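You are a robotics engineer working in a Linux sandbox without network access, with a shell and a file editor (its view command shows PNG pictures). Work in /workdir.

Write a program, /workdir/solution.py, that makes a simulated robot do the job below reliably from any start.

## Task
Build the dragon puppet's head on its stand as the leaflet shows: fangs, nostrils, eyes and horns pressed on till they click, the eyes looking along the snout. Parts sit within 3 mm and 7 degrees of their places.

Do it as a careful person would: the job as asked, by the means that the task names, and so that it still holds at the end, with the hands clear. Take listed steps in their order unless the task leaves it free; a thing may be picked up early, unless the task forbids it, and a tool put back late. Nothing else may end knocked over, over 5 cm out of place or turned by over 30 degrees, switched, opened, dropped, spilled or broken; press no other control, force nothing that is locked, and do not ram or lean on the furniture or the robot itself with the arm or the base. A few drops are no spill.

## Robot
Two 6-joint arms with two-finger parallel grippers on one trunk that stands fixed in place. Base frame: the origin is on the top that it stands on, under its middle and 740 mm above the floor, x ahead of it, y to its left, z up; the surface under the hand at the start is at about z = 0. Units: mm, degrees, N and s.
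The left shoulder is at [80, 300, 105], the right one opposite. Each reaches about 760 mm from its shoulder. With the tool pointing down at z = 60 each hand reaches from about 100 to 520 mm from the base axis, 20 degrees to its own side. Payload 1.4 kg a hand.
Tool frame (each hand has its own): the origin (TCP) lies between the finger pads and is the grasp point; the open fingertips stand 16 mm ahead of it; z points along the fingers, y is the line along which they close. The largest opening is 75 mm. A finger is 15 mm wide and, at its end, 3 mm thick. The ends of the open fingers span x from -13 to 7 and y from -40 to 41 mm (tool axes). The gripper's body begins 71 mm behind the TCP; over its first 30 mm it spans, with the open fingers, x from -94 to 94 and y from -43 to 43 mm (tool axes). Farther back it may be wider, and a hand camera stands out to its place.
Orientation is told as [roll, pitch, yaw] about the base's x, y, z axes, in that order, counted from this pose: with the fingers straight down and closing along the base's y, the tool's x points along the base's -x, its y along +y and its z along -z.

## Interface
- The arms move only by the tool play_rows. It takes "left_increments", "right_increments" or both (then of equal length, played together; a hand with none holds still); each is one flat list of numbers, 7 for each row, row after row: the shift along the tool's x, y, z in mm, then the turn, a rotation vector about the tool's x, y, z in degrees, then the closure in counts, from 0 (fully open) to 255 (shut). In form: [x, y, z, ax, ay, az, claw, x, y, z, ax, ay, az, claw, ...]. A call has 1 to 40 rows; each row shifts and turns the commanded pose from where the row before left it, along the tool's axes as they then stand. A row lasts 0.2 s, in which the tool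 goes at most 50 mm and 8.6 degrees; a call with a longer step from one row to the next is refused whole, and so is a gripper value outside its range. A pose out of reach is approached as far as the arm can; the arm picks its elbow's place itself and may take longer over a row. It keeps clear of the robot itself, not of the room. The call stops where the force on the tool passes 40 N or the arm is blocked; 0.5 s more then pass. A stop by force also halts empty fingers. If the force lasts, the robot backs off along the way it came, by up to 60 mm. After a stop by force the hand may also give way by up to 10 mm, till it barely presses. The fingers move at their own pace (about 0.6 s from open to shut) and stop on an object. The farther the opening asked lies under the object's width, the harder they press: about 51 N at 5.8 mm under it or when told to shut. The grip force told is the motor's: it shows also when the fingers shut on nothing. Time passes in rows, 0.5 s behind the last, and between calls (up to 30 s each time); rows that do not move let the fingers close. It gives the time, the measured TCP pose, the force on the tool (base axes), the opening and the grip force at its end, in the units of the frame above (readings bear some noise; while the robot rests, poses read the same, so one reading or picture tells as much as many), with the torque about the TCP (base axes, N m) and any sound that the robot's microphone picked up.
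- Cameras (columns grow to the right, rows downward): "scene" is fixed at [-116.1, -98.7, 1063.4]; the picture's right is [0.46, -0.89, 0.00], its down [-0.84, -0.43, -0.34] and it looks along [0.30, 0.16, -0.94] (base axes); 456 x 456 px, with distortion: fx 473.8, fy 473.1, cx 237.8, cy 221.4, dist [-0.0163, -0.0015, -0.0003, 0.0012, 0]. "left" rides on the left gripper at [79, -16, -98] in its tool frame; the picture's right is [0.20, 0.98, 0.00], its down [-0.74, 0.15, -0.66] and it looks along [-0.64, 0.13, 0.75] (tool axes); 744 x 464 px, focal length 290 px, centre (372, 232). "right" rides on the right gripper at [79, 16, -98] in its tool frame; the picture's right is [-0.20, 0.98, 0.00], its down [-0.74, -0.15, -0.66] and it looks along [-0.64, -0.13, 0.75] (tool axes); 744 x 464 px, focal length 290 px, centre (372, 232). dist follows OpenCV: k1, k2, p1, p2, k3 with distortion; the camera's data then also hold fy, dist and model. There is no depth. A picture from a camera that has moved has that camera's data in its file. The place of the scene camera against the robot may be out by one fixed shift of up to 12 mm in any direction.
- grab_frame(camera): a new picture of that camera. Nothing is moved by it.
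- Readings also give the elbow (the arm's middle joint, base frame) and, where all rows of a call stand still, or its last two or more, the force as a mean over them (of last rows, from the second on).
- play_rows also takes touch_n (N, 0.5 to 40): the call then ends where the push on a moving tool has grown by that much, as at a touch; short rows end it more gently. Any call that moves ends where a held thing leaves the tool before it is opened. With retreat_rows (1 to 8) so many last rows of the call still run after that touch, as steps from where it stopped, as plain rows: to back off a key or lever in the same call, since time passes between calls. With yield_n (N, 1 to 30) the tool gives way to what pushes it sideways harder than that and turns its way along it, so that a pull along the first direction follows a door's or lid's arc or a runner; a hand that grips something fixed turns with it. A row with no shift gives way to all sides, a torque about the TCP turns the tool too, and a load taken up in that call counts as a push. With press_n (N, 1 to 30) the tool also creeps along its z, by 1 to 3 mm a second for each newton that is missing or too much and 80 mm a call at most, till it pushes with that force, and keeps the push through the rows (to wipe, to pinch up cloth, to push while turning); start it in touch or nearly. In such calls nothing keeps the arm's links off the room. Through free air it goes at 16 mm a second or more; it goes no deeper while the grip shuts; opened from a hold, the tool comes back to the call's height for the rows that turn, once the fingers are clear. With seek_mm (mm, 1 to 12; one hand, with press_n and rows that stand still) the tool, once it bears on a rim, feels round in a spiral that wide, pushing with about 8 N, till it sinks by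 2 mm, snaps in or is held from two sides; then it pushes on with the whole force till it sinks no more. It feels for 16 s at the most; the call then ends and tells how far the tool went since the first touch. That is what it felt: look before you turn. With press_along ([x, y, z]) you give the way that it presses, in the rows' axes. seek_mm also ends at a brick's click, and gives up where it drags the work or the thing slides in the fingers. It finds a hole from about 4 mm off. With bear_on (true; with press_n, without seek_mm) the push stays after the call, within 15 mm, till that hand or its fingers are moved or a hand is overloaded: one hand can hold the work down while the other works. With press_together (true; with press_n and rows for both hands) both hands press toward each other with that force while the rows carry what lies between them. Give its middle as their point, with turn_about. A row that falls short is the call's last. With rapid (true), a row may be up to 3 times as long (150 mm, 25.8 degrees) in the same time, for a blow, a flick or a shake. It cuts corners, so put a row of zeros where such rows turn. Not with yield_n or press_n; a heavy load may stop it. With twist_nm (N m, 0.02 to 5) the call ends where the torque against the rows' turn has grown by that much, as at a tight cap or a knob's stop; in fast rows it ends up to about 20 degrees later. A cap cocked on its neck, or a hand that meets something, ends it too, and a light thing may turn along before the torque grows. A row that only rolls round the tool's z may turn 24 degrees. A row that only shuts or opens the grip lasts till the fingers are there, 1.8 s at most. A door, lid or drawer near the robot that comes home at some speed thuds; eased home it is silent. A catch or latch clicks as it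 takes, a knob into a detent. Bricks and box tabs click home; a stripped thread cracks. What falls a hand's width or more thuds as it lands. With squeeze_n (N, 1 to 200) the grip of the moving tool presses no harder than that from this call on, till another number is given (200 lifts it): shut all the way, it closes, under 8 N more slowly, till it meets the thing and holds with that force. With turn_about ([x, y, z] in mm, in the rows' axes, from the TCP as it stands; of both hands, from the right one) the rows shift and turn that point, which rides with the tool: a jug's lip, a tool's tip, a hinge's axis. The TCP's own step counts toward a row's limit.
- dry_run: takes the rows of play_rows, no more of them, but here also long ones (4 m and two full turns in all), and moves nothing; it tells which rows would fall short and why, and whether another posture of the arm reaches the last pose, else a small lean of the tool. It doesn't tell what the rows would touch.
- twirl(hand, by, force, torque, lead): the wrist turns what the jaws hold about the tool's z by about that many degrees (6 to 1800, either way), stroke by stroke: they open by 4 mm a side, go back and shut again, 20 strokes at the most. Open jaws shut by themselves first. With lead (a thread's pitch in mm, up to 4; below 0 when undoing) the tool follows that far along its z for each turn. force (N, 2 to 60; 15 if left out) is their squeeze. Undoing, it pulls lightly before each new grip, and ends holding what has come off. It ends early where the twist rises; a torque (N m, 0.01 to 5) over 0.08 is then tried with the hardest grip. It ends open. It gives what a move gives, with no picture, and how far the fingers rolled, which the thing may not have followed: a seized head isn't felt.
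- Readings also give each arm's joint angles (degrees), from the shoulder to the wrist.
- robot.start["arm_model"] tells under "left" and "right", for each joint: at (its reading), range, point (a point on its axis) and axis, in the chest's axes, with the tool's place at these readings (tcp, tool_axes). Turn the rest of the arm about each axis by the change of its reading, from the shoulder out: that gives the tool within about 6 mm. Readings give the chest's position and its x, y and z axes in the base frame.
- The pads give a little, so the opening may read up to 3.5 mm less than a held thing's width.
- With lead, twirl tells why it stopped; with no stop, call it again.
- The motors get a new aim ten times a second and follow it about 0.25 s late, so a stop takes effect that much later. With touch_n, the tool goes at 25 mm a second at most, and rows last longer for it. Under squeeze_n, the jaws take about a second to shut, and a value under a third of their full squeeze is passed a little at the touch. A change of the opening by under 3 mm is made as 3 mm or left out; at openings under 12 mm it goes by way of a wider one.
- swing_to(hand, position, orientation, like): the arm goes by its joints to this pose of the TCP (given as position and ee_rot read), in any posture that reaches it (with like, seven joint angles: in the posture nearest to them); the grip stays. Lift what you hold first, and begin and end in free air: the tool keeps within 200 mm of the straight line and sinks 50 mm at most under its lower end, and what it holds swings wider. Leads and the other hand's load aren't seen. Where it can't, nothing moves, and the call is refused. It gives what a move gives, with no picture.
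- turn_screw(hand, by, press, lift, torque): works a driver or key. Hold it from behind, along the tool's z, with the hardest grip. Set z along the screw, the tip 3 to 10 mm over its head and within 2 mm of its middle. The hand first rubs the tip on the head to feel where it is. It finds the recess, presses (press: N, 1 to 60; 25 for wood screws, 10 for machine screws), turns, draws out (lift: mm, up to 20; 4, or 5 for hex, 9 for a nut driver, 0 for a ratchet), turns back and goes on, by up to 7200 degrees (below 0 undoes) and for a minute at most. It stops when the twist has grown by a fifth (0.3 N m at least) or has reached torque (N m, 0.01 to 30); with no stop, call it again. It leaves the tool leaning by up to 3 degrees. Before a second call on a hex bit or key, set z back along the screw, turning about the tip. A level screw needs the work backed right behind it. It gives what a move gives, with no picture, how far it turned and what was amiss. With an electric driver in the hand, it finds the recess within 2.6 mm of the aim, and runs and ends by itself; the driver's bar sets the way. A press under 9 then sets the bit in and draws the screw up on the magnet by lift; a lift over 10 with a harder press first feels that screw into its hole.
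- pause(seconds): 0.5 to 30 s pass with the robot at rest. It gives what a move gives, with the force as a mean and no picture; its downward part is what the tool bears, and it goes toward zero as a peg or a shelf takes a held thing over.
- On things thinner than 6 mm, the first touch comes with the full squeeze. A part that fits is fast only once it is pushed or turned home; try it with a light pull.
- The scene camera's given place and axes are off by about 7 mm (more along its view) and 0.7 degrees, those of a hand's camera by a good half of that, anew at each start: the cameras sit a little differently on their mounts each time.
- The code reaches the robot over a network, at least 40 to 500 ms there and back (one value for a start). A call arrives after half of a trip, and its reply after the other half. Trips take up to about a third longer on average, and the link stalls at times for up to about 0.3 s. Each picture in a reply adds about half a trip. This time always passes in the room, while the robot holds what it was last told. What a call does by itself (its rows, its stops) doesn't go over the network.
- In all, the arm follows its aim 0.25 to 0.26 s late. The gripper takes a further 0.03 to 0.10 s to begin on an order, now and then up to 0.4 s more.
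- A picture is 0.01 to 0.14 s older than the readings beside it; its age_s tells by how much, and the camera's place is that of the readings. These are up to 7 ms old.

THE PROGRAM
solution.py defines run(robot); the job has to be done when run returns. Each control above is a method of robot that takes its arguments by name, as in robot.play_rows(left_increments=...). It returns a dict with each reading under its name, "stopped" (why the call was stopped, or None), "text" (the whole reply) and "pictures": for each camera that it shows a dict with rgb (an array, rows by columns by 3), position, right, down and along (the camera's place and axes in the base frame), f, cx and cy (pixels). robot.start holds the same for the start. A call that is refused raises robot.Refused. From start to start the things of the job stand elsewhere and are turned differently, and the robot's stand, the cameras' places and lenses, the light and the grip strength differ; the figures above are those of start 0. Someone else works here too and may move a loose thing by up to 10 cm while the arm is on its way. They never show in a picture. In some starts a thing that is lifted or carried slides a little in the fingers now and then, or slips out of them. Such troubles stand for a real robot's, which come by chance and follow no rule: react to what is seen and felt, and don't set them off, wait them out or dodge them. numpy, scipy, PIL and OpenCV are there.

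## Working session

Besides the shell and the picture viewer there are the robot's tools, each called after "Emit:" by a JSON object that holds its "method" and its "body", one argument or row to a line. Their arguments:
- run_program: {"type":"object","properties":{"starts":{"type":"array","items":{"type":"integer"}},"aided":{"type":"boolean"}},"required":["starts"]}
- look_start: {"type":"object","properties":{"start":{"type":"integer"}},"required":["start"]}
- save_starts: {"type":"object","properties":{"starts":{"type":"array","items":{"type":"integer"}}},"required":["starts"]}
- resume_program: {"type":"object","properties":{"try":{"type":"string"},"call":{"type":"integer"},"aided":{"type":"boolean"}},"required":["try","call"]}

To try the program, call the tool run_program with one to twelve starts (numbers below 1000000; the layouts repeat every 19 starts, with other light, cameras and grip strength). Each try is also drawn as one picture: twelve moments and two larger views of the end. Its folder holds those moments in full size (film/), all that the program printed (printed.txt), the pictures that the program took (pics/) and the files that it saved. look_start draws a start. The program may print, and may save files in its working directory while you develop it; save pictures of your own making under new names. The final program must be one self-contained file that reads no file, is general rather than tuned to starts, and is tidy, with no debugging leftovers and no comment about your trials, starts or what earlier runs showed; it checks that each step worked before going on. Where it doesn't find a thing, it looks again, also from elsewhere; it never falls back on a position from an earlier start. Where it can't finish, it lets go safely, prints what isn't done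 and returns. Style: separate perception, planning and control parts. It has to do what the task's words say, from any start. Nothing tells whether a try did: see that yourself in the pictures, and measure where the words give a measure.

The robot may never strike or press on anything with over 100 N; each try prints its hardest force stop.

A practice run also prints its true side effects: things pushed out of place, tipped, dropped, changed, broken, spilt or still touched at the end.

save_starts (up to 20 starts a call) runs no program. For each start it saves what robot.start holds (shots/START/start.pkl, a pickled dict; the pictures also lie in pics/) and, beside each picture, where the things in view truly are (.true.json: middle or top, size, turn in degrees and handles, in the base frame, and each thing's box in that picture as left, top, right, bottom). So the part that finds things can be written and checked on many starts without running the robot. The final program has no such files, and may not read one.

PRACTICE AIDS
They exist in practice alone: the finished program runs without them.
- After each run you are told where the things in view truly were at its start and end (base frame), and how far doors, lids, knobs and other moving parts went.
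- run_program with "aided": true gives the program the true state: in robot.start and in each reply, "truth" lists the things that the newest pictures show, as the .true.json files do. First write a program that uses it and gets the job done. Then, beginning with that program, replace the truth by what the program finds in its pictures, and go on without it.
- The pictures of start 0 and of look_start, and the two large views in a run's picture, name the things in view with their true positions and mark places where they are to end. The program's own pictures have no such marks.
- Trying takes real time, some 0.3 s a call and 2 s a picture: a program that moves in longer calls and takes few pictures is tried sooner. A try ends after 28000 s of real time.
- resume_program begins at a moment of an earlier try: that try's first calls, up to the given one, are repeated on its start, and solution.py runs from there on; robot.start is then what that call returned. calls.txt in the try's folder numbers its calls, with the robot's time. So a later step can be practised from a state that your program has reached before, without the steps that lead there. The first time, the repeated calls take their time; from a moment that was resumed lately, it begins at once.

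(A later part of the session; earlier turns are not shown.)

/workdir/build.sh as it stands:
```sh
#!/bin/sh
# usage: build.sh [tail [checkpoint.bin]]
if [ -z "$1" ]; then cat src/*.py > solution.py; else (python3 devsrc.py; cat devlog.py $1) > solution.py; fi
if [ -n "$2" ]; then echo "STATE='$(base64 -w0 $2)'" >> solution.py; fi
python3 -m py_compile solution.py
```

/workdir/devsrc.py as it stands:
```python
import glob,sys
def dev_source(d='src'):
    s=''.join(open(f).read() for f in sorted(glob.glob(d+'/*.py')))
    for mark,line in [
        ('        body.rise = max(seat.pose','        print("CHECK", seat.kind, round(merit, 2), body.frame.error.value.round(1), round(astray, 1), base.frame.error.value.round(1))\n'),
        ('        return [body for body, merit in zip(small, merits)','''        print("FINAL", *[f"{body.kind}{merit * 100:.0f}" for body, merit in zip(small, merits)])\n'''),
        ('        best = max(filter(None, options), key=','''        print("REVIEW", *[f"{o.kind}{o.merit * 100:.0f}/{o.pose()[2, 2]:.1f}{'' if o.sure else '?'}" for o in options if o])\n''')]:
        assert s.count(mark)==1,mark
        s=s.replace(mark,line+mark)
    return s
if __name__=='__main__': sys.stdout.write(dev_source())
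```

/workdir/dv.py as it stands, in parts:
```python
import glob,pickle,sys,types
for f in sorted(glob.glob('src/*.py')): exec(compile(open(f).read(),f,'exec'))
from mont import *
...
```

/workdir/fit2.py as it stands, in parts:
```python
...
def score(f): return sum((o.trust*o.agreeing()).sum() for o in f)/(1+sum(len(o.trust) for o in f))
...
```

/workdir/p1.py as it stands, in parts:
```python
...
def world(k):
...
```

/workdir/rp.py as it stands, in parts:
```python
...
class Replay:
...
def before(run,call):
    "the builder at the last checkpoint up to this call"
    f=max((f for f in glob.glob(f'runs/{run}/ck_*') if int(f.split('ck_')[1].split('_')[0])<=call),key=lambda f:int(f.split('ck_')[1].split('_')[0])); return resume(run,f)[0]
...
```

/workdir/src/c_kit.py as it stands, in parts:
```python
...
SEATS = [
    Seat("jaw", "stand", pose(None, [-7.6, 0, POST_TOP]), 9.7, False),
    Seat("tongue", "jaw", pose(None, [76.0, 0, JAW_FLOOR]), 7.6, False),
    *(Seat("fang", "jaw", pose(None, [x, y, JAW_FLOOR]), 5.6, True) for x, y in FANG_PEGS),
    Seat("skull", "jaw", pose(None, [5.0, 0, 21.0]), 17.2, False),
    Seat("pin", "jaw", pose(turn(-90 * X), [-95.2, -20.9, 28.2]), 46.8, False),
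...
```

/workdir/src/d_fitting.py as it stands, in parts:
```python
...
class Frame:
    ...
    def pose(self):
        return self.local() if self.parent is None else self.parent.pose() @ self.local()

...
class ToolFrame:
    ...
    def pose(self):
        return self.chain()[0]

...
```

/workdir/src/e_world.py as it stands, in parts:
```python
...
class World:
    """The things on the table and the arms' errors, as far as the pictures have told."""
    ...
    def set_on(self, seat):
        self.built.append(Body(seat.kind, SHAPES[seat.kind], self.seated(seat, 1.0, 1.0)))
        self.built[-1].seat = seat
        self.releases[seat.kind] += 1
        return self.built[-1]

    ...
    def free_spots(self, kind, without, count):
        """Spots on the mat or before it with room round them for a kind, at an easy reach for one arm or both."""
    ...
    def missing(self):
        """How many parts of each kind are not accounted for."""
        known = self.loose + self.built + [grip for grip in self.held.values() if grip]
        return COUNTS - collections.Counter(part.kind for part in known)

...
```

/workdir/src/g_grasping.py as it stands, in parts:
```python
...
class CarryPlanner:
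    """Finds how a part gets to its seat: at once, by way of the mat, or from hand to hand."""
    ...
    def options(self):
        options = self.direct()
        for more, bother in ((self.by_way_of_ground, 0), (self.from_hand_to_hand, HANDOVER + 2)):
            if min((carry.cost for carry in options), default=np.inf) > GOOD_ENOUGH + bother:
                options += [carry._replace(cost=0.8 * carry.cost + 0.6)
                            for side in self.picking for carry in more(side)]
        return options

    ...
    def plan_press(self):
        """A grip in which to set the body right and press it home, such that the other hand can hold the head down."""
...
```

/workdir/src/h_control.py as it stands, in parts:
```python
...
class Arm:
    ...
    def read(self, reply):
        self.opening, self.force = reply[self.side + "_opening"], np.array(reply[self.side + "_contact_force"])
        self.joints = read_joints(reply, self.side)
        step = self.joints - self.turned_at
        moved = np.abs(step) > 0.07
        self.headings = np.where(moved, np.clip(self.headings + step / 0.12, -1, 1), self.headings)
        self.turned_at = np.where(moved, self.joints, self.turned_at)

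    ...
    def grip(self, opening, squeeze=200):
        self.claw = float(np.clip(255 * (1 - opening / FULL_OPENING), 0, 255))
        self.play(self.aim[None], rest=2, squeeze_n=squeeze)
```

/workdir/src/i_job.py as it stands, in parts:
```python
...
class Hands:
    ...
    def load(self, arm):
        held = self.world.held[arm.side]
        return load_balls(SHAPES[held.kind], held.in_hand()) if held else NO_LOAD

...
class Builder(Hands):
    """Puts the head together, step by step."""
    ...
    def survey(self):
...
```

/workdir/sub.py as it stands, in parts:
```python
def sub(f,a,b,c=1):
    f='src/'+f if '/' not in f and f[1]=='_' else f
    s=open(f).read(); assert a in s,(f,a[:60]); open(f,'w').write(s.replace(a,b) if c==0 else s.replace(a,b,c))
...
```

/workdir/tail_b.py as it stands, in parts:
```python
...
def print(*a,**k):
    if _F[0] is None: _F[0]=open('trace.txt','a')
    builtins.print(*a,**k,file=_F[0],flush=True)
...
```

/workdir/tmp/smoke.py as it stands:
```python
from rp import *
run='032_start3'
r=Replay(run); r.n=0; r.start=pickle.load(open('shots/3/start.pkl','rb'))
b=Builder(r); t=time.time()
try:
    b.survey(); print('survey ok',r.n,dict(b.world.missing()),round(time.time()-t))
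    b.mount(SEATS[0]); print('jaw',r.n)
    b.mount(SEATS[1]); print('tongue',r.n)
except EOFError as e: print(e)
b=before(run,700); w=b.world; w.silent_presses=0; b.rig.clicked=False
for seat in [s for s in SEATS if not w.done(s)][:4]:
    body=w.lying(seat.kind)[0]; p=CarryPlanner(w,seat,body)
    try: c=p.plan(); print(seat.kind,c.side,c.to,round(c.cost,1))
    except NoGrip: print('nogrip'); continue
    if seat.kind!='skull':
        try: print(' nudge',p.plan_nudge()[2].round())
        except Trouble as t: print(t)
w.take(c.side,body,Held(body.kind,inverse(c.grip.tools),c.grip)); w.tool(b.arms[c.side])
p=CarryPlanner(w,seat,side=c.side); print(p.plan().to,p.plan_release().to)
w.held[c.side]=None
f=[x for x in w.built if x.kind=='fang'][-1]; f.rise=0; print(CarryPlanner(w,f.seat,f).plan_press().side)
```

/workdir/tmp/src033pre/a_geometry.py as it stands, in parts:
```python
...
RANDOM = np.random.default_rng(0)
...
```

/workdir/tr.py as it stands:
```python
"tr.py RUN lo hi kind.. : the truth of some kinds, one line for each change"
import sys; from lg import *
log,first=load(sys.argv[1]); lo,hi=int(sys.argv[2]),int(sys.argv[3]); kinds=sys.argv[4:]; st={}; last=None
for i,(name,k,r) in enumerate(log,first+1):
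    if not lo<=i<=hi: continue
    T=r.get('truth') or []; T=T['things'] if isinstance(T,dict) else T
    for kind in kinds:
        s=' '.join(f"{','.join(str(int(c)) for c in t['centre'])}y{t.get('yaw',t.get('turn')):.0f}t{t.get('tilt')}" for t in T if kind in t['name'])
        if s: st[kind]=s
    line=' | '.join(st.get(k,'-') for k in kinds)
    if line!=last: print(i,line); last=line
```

```bash
cd /workdir && export OMP_NUM_THREADS=1 OPENBLAS_NUM_THREADS=1 && head -8 runs/032_start3/trace.txt; ls runs/032_start3/ | grep ck_ | sort -t_ -k2 -n | head -4; sed -i 's/^except EOFError as e: print(e)/except EOFError as e: print(e,b.world.stand is not None,dict(b.world.missing()))/; s/for seat in \[s for s in SEATS if not w.done(s)\]\[:4\]/for seat in [s for s in SEATS if not w.done(s) and w.lying(s.kind) and any(x.kind==s.base for x in w.built)][:4]/' tmp/smoke.py; PYTHONPATH=.:$PYTHONPATH timeout 550 python3 tmp/smoke.py 2>&1 | tail -20
```

```text
[47] SWEPT 22
  missing {}
  missing {}
REVIEW jaw66/1.0
[54] jaw left seat 0.5 lean 22 22 w 52.0 66.0 at [335. 376.   9.] to [362.  92.  64.]
[74]   found [0.67 0.53] [ 0.3  0.1 -0.5  0.   0.   0.1]
[79]   aligned [ 0.2  0.3 12.1] [ 0.2 -0.3 -0.1] F [-0. -0. -2.] 
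[81]   lowered [-0.2  0.1 -0.2] [-0.2 -0.   0.1] F [ 1. -0.  2.] 
ck_47_s0.bin
ck_68_s0.bin
ck_88_s1.bin
ck_110_s1.bin
replay diverged at 55 True {'horn': 2}
nostril left seat 2.6
 nudge [21. 25.  0.]
nostril left seat 2.6
 nudge [28. 16.  0.]
eye left seat 0.7
 nudge [30. 11.  0.]
eye left seat 0.7
 nudge [32.  6.  0.]
seat ground
Traceback (most recent call last):
  File "/workdir/tmp/smoke.py", line 21, in <module>
    f=[x for x in w.built if x.kind=='fang'][-1]; f.rise=0; print(CarryPlanner(w,f.seat,f).plan_press().side)
                                                                  ~~~~~~~~~~~~~~~~~~~~~~~~~~~~~~~~~~~^^
  File "src/g_grasping.py", line 463, in plan_press
    raise Trouble(f"no way to press the {self.kind}")
dv.Trouble: no way to press the fang
```

```bash
cd /workdir && export OMP_NUM_THREADS=1 OPENBLAS_NUM_THREADS=1 && sed -i "s#glob.glob('src/\*.py')#glob.glob(__import__('os').environ.get('SRC','src')+'/*.py')#" dv.py && cat > tmp/smoke2.py <<'EOF'
from rp import *
for run in sys.argv[1:]:
    r=Replay(run); r.n=0; r.start=pickle.load(open(f'shots/{int(run.split("start")[1])}/start.pkl','rb'))
    b=Builder(r); t=time.time()
    try: b.survey(); print(run,'survey ok',r.n,dict(b.world.missing()),round(time.time()-t))
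    except EOFError as e: print(run,e,b.world.stand is not None,dict(b.world.missing()))
    print('  ',*[f'{x.kind[:3]}{x.merit*100:.0f}' for x in b.world.loose])
EOF
(SRC=tmp/src032 PYTHONPATH=.:$PYTHONPATH timeout 550 python3 tmp/smoke2.py 032_start3 2>&1 | tail -3 | sed 's/^/032: /') & (SRC=tmp/src033pre PYTHONPATH=.:$PYTHONPATH timeout 550 python3 tmp/smoke2.py 032_start3 2>&1 | tail -3| sed 's/^/pre: /'); wait; grep -h horn shots/3/pics/*scene*.true.json | head -3; python3 tr.py 032_start3 0 50 horn | head -5; sed -n 1,64p src/d_search.py
```

```text
032: 032_start3 survey ok 47 {} 63
032:    sku70 jaw75 ton91 fri60 cre76 ear87 ear86 hor84 hor81 pin63 nos76 nos51 fan84 fan75 fan74 fan64 eye53 eye49
pre: 032_start3 survey ok 47 {} 67
pre:    sku70 jaw75 ton91 fri60 cre76 ear87 ear86 hor84 hor81 pin63 nos76 nos53 fan84 fan75 fan74 fan64 eye53 eye51
{"time_s": 0.0, "things": [{"name": "lower jaw", "centre": [345.0, 372.0, 28.0], "size": [240.0, 52.0, 38.0], "yaw": -90.0, "tilt": 0, "foot_top_z": [9.0, 47.0], "box": [135, 114, 215, 177]}, {"name": "red tongue", "centre": [234.0, 414.0, 14.0], "size": [124.0, 16.0, 10.0], "yaw": -147.0, "tilt": 0, "foot_top_z": [9.0, 19.0], "box": [111, 140, 136, 181]}, {"name": "dragon skull", "centre": [440.0, 379.0, 44.0], "size": [248.0, 56.0, 64.0], "yaw": -90.0, "tilt": 0, "foot_top_z": [12.0, 76.0], "box": [162, 87, 245, 149]}, {"name": "yellow locking pin", "centre": [247.0, -95.0, 15.0], "size": [15.0, 63.0, 15.0], "yaw": 152.0, "tilt": 6, "foot_top_z": [4.0, 26.0], "box": [289, 278, 305, 310]}, {"name": "orange snout crest", "centre": [410.0, -145.0, 31.0], "size": [56.0, 4.0, 38.0], "yaw": -90.0, "tilt": 0, "foot_top_z": [12.0, 50.0], "box": [360, 243, 386, 266]}, {"name": "red neck frill", "centre": [465.0, -195.0, 48.0], "size":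 [113.0, 4.0, 72.0], "yaw": -90.0, "tilt": 0, "foot_top_z": [12.0, 84.0], "box": [387, 228, 418, 253]}, {"name": "purple ear", "centre": [410.0, -220.0, 36.0], "size": [28.0, 4.0, 48.0], "yaw": -90.0, "tilt": 0, "foot_top_z": [12.0, 60.0]}, {"name": "purple ear", "centre": [410.0, -270.0, 36.0], "size": [28.0, 4.0, 48.0], "yaw": -90.0, "tilt": 0, "foot_top_z": [12.0, 60.0]}, {"name": "white fang", "centre": [288.0, 294.0, 15.0], "size": [12.0, 12.0, 18.0], "yaw": 67.0, "tilt": 90, "foot_top_z": [7.0, 22.0], "box": [172, 171, 181, 177]}, {"name": "white fang", "centre": [219.0, 345.0, 15.0], "size": [12.0, 12.0, 18.0], "yaw": -20.0, "tilt": 90, "foot_top_z": [7.0, 22.0], "box": [135, 175, 142, 183]}, {"name": "white fang", "centre": [261.0, 12.0, 15.0], "size": [12.0, 12.0, 18.0], "yaw": -44.0, "tilt": 90, "foot_top_z": [7.0, 22.0], "box": [258, 252, 264, 262]}, {"name": "white fang", "centre": [202.0, 53.0, 15.0], "size": [12.0, 12.0, 18.0], "yaw": 87.0, "tilt": 90, "foot_top_z": [7.0, 22.0], "box": [219, 259, 229, 266]}, {"name": "lime nostril", "centre": [265.0, -172.0, 15.0], "size": [16.0, 16.0, 12.0], "yaw": 176.0, "tilt": 0, "foot_top_z": [9.0, 21.0], "box": [332, 310, 342, 320]}, {"name": "round eye", "centre": [133.0, -191.0, 13.0], "size": [24.0, 24.0, 26.0], "yaw": 69.0, "tilt": 0, "foot_top_z": [0.0, 27.0], "box": [290, 365, 305, 381]}, {"name": "yellow horn", "centre": [344.0, -186.0, 15.0], "size": [16.0, 16.0, 52.0], "yaw": 74.0, "tilt": 98, "foot_top_z": [2.0, 29.0], "box": [355, 286, 385, 296]}, {"name": "lime nostril", "centre": [138.0, -246.0, 6.0], "size": [16.0, 16.0, 12.0], "yaw": 8.0, "tilt": 0, "foot_top_z": [0.0, 12.0], "box": [319, 390, 330, 400]}]}
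1 344,-186,15y74t98
43 344,-186,15y74t98 213,-167,15y-89t98
45 344,-186,15y74t98
47 344,-186,15y74t98 213,-167,15y-89t98
50 344,-186,15y74t98


# ======================================================================
# Perception: finding things by their paint
# ======================================================================

def grid(*ranges):
    return np.stack(np.meshgrid(*ranges, indexing="ij"), -1)


def covered(view, bodies, margin=2):
    """The pixels that the bodies cover."""
    mask, back = np.zeros(view.image.shape[:2], np.uint8), inverse(view.frame.pose())
    for body in bodies:
        local = back @ body.pose()
        for hull in body.shape.hulls:
            start, end = (apply(local, points) for points in hull.ends)
            cut = (start[:, 2] > 12) != (end[:, 2] > 12)
            share = (12 - start[cut, 2:]) / (end[cut, 2:] - start[cut, 2:])
            points = np.vstack([start[start[:, 2] > 12], end[end[:, 2] > 12], start[cut] + share * (end - start)[cut]])
            if len(points) > 2:
                pixels = np.clip(view.focal * points[:, :2] / points[:, 2:] + view.middle, -3e4, 3e4)
                cv2.fillConvexPoly(mask, cv2.convexHull(pixels.round().astype(np.int32)), 1)
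    return cv2.dilate(mask, np.ones((2 * margin + 1,) * 2, np.uint8)) > 0


class Witnesses:
    """Views that are asked which paint lies at a point. They say nothing where a known body is in the way."""

    def __init__(self, views, ground=()):
        self.views = views
        self.masks = [covered(view, [body for body in view.bodies if body not in ground]) for view in views]

    def add(self, body):
        for view, mask in zip(self.views, self.masks):
            view.bodies.append(body)
            mask |= covered(view, [body])

    def tints(self, points):
        """For each view: which of the points it shows, their tints and the weight of its word."""
        for view, mask in zip(self.views, self.masks):
            pixels, depth = view.project(points)
            shown = np.nonzero(view.frames(pixels, depth, 1) & (depth < 650))[0]
            columns, rows = pixels[shown].round().astype(int).T
            free = ~mask[rows, columns]
            yield shown[free], tint(view.image[rows[free], columns[free]]), np.minimum(300 / depth[shown[free]], 1.5)

    def painted(self, points, paints):
        """How sure it is (0 to 1) that each point lies in something of these paints."""
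        flat = points.reshape(-1, 3)
        total, count = np.full(len(flat), 0.7 * math.log(0.3)), np.full(len(flat), 0.7)
        for shown, tints, weight in self.tints(flat):
            like = np.max([likeness(tints, paint) for paint in paints], 0)
            total[shown] += weight * np.log(0.15 + 0.85 * like)
            count[shown] += weight
        return np.exp(total / count).reshape(points.shape[:-1])


@functools.cache
def probes(kind):
    """The size of the cells in which a kind is looked for, points in its bulk, and points just beside it."""
    shape, paints = SHAPES[kind], LOOKS[kind].paints
    cell = float(np.clip(shape.radius / 20, 1.5, 5.0))
    hulls = [hull for hull in shape.hulls if hull.paint in paints] or shape.hulls
```

```bash
cd /workdir && export OMP_NUM_THREADS=1 OPENBLAS_NUM_THREADS=1 && (PYTHONPATH=.:$PYTHONPATH timeout 550 python3 tmp/smoke2.py 032_start3 2>&1 | tail -3 | sed 's/^/new: /'); sed -n 64,255p src/d_search.py
```

```text
new: 032_start3 replay diverged at 55 True {'horn': 2}
new:    sku70 jaw75 ton91 fri58 cre75 ear87 ear85 pin63 nos76 nos53 fan55 eye54 fan53 fan52 eye52 fan43
    hulls = [hull for hull in shape.hulls if hull.paint in paints] or shape.hulls
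    skin = np.vstack([hull.skin(1.2 * cell) for hull in hulls])
    inside = np.vstack([hull.inside + (hull.skin(2 * cell) - hull.inside) * np.maximum(0, 1 - 0.8 * cell / hull.half)
                        for hull in hulls])
    around = np.vstack([skin + 1.7 * cell * unit(RANDOM.normal(size=skin.shape)) for _ in range(8)])
    around = RANDOM.permutation(around[shape.outside(around) > 1.1 * cell])[:500]
    beside = [around[(around @ up > (shape.points @ up).min())
                     & (shape.outside(around - 2.2 * cell * up) > 0.3 * cell)][:80] for up in LOOKS[kind].ups]
    return cell, RANDOM.permutation(inside)[:110], beside


def sightings(witnesses, kind, cells, ground):
    """Places among cells (a level grid) that show the kind's paint. Those that stand out most come first."""
    floor = cells * [1, 1, 0] + ground(cells)[..., None] * Z
    sure = np.max([witnesses.painted(floor + height * Z, LOOKS[kind].paints) for height in LOOKS[kind].levels], 0)
    shape, spacing = SHAPES[kind], norm(cells[1, 0] - cells[0, 0])
    sure = cv2.GaussianBlur(sure, (0, 0), max(0.4, (shape.high - shape.low).min() / 5 / spacing))
    prominence, places = sure - cv2.GaussianBlur(sure, (0, 0), (shape.radius + 10) / spacing), []
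    while sure.max() > 0.38 and len(places) < 60:
        index = np.unravel_index(sure.argmax(), sure.shape)
        place = peak = floor[index]
        for _ in range(3):
            weight = np.maximum(sure - 0.36, 0) * (norm((floor - place)[..., :2]) < shape.radius + 3)
            place = (floor * weight[..., None]).sum((0, 1)) / weight.sum()
        places.append((prominence[index], place))
        sure[np.minimum(*(norm((floor - point)[..., :2]) for point in (place, peak))) < 0.8 * shape.radius + 7] = 0
    return [place for _, place in sorted(places, key=lambda option: -option[0])]


def guesses(witnesses, kind, place, ground, reach):
    """The poses within reach of a place at which the kind fills its paint best."""
    shape, (paints, ups, lifts, _) = SHAPES[kind], LOOKS[kind]
    cell, inside, beside = probes(kind)
    half = shape.radius + reach + 3 * cell
    across = np.arange(-half, half + cell, cell)
    origin = np.array([place[0] - half, place[1] - half, max(place[2] - 24, 0) - 2 * cell])
    tall = max(np.ptp(shape.points @ up) for up in ups) + max(lifts) + min(place[2], 24) + 20 + 5 * cell
    sure = witnesses.painted(grid(across + place[0], across + place[1], np.arange(0, tall, cell) + origin[2]), paints)
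    count = 15 if kind in PLATES else 7
    steps = np.arange(-count, count + 1) * math.ceil(reach / cell / count)
    steps = grid(steps, steps, [0]).reshape(-1, 3)
    centres = place + steps[norm(steps) * cell <= reach] * cell
    yaws = turns_about(Z, np.arange(0, 360, float(np.clip(100 * cell / shape.radius, 5, 15))))
    strides = np.array(sure.strides) // sure.itemsize
    options = []
    for (number, up), lift in itertools.product(enumerate(ups), lifts):
        rotations = yaws @ turn_onto(up, Z)
        middles = level(centres[:, :2], ground(centres) + lift + shape.centre @ up - (shape.points @ up).min())
        base = ((middles - origin) / cell).round().astype(int) @ strides
        offsets = [((points - shape.centre) @ rotations.transpose(0, 2, 1) / cell).round().astype(int) @ strides
                   for points in (inside, beside[number])]
        filled, spilt = (sure.take(offset[:, None] + base[:, None], mode="clip").mean(-1) for offset in offsets)
        score = np.where(filled > 0.4, filled - 0.7 * spilt, 0)
        for index in np.nonzero(score.max(1) > 0)[0]:
            origin = middles[score[index].argmax()] - rotations[index] @ shape.centre
            options.append((score[index].max(), number, pose(rotations[index], origin)))
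    options.sort(key=lambda option: -option[0])
    chosen = []
    for score, number, frame in options:
        alike = [other for same, other in chosen if same == number]
        rivals = alike if len(ups) <= 5 or number == 0 else [other for _, other in chosen]
        wanted = len(alike) < 3 if kind in BASES and number == 0 else len(chosen) < 7 and len(alike) < 2
        promising = wanted and score > 0.55 * options[0][0]
        if not rivals or promising and all(unlikeness(kind, frame, other) > 0.25 for other in rivals):
            chosen.append((number, frame))
    return [frame for _, frame in chosen]


def unlikeness(kind, a, b):
    """How far apart two poses of a kind are, in its own radii, leaving out turns that change nothing."""
    shape = SHAPES[kind]
    ends = shape.centre + shape.radius * (np.array([Z, -Z]) if kind in TURNED else np.eye(3))
    return min(norm(apply(a, ends) - apply(b @ same, ends)).max() for same in sameness(kind)) / shape.radius


def loose_body(kind, frame, turns=10.0, shift=8.0):
    return Body(kind, SHAPES[kind], Frame(frame, Unknown([turns] * 3 + [shift] * 3), SHAPES[kind].centre))


def try_fit(views, body, widths=(6, 4, 2.5)):
    """Fits a body that the views do not know yet, and gives its outlines. The views stay as they were."""
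    plays = [view.tool.play for view in views]
    before = [play.value for play in plays]
    for view in views:
        view.bodies.append(body)
    found = adjust(views, [body], [body.frame.error] + plays, widths, most=120)
    for view, play, value in zip(views, plays, before):
        view.bodies.remove(body)
        play.value = value
    return found


def afloat(body, ground):
    """How far a body's lowest point is over the ground."""
    points = apply(body.pose(), body.shape.points)
    return (points[:, 2] - ground(points)).min()


def iris_points(found):
    return sum((outline.agreeing() & (outline.paints == "iris")).sum() for outline in found)


def rate(views, body, ground, widths):
    """Fits a body and sets its merit: how well it agrees with the views and lies as such a thing does.

    Faint edges will do if nearly all of the outline lies on them.
    """
    found = try_fit(views, body, widths)
    share = sum(outline.agreeing().sum() for outline in found) / (6 + sum(len(outline.trust) for outline in found))
    astray = min(abs(afloat(body, ground) - lift) for lift in LOOKS[body.kind].lifts)
    likely = (body.pose()[2, 2] > 0.9) - np.clip(astray - 2.5, 0, 5)
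    body.merit = max(agreement(found), share - 0.24) + 0.03 * likely
    body.sure = body.kind != "eye" or iris_points(found) > 14
    return body


def nearest_views(witnesses, point, count):
    """The views that show a point best."""
    shown = [(-weight[0], index) for index, (seen, _, weight) in enumerate(witnesses.tints(point[None])) if len(seen)]
    return [witnesses.views[index] for _, index in sorted(shown)[:count]]


def turn_gaze(views, body):
    """Spins an eye about its neck till its iris lies where the views show one."""
    ring = apply(pose(turn_onto(Z, GAZE), EYE_MIDDLE), level(circle(5.5, count=12), 10.5))
    spun = body.pose() @ poses(turns_about(Z, np.arange(0, 360, 8.0)), np.zeros(3))
    points = ring @ spun[:, :3, :3].transpose(0, 2, 1) + spun[:, None, :3, 3]
    score = np.zeros(len(spun))
    for view in views:
        pixels, depth = view.project(points)
        facing = (unit(points - apply(body.pose(), EYE_MIDDLE)) * unit(view.eye() - points)).sum(-1) > 0.25
        tints, seen = tint(view.colours(pixels)), facing * view.frames(pixels, depth)
        score += ((likeness(tints, "iris") - 0.5 * likeness(tints, "white")) * seen).sum(1)
    return loose_body("eye", spun[score.argmax()])


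def recognise(witnesses, kind, place, ground, reach):
    """The body of this kind that suits the pictures best near a place, or None. Its merit is 0 to 1."""
    first = max(6.0, 2.4 * probes(kind)[0])
    options = []
    for frame in guesses(witnesses, kind, place, ground, reach):
        body = loose_body(kind, frame)
        views = nearest_views(witnesses, body.centre(), 7)
        if kind == "eye":
            body = turn_gaze(views, body)
        options.append(rate(views, body, ground, np.geomspace(first, 2.5, 3 + (first > 8))))
    return max(options, key=lambda body: body.merit, default=None)


def discover(witnesses, wanted, cells, ground, plausible):
    """Bodies among the cells, up to the wanted number of each of some look-alike kinds. The witnesses learn them."""
    options = [recognise(witnesses, kind, place, ground, 6 + 0.5 * SHAPES[kind].radius)
               for kind in wanted if wanted[kind]
               for place in sightings(witnesses, kind, cells, ground)[:sum(wanted.values()) + 7]]
    bodies = []
    for body in sorted(filter(plausible, filter(None, options)), key=lambda body: -body.merit):
        apart = all(other.shape.outside(apply(inverse(other.pose()) @ body.pose(), probes(body.kind)[1])).min() > -0.5
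                    for other in bodies)
        if body.merit > 0.28 and apart and sum(other.kind == body.kind for other in bodies) < wanted[body.kind]:
            bodies.append(body)
            witnesses.add(body)
    return bodies


def find_leaflet(views, mat):
    """The leaflet, which leans somewhere behind the mat, or None."""
    options = []
    for x, y in itertools.product((35, 90), (0, -70, 70, -140, 140)):
        body = loose_body("leaflet", mat @ pose(turn(30 * Y), [MAT_HALF[0] + x, y, -MAT_TOP]))
        body.frame.error = Unknown([0.01, 2, 6, 40, 60, 1])
        body.merit = agreement(try_fit(views, body, (30, 18, 10, 5, 3)))
        options.append(body)
        if body.merit > 0.4:
            break
    return max((body for body in options if body.merit > 0.25), key=lambda body: body.merit, default=None)


def wooden_blocks(witnesses, cells):
    """Boxes round whatever wood stands on the cells (a level grid) and is not a known body."""
    heights = np.arange(3.0, 46.0, 3.0)
    wood = witnesses.painted(cells[:, :, None] + heights[:, None] * Z, ("wood",)) > 0.55
    tops = np.where(wood[..., :2].any(-1), 3.0 + 3.0 * wood.sum(-1), 0)
    count, labels = cv2.connectedComponents(cv2.dilate((tops > 0).astype(np.uint8), np.ones((3, 3), np.uint8)))
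    boxes = []
    for label in range(1, count):
        inside = (labels == label) & (tops > 0)
        if inside.sum() > 3 and np.percentile(tops[inside], 75) > 7:
            centre, size, yaw = cv2.minAreaRect(cells[inside][:, :2].astype(np.float32))
            x, y = np.array(size) / 2 + 2.5
            shape = Shape([Hull(block(-x, x, -y, y, 0, np.percentile(tops[inside], 75) + 2))])
            boxes.append(Body("block", shape, Frame(pose(turn(yaw * Z), [*centre, cells[0, 0, 2]]))))
    return boxes
```

```bash
cd /workdir && export OMP_NUM_THREADS=1 OPENBLAS_NUM_THREADS=1 && python3 - <<'EOF'
from sub import *
sub('d_search.py','''            origin = middles[score[index].argmax()] - rotations[index] @ shape.centre
            options.append((score[index].max(), number, pose(rotations[index], origin)))''','''            frame = pose(rotations[index], middles[score[index].argmax()] - rotations[index] @ shape.centre)
            options.append((score[index].max(), number, frame))''')
s=open('tmp/smoke.py').read()
s=s.replace("f=[x for x in w.built if x.kind=='fang'][-1]; f.rise=0;","f=w.set_on(seat); f.rise=0; f.spin=8;")
s=s.replace("b=before(run,700)","print(*[f'{x.kind[:3]}{x.merit*100:.0f}' for x in b.world.loose])\nb=before(run,700)")
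s+='''
b=before(run,150); w=b.world; seat=SEATS[5]; f=w.set_on(seat); f.rise=0; print(CarryPlanner(w,seat,f).plan_press().grip.tools[:3,3].round(2), w.free_spots('eye',None,2).round().ravel(), RANDOM.random())
'''
open('tmp/smoke.py','w').write(s)
EOF
(SRC=tmp/src033pre PYTHONPATH=.:$PYTHONPATH timeout 550 python3 tmp/smoke.py > tmp/o1.txt 2>&1) & PYTHONPATH=.:$PYTHONPATH timeout 550 python3 tmp/smoke.py > tmp/o2.txt 2>&1; wait; cat tmp/o2.txt; diff tmp/o1.txt tmp/o2.txt
```

```text
survey ok 47 {} 71
jaw 88
replay diverged at 90 True {}
sku70 ton91 fri60 cre76 ear87 ear86 hor84 hor81 pin63 nos76 nos53 fan84 fan75 fan74 fan64 eye53 eye51
nostril left seat 2.6
 nudge [21. 25.  0.]
nostril left seat 2.6
 nudge [28. 16.  0.]
eye left seat 0.7
 nudge [30. 11.  0.]
eye left seat 0.7
 nudge [32.  6.  0.]
seat ground
left
[ 3.91  0.   18.49] [158.  -2.   0. 315. 379.   9.] 0.14132215733623443
1,3c1
< survey ok 47 {} 73
< REVIEW jaw66/1.0
< CHECK jaw 0.58 [ 0.1 -0.3  0.1 -0.8  0.7 -0.2] 1.4 [-0.3  0.4 -0.3 -1.  -0.1 -0.7]
---
> survey ok 47 {} 71
```

```bash
cd /workdir && cat >> tail_b.py <<'EOF'
_swing=World.find_swing; _SW=[]
def _forced(w,*a):
    r=_swing(w,*a); _SW.append(r)
    return 9.0 if len(_SW)==1 else r
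World.find_swing=_forced
EOF
./build.sh tail_b.py && cp -r src tmp/src033
```

```text
(no output)
```

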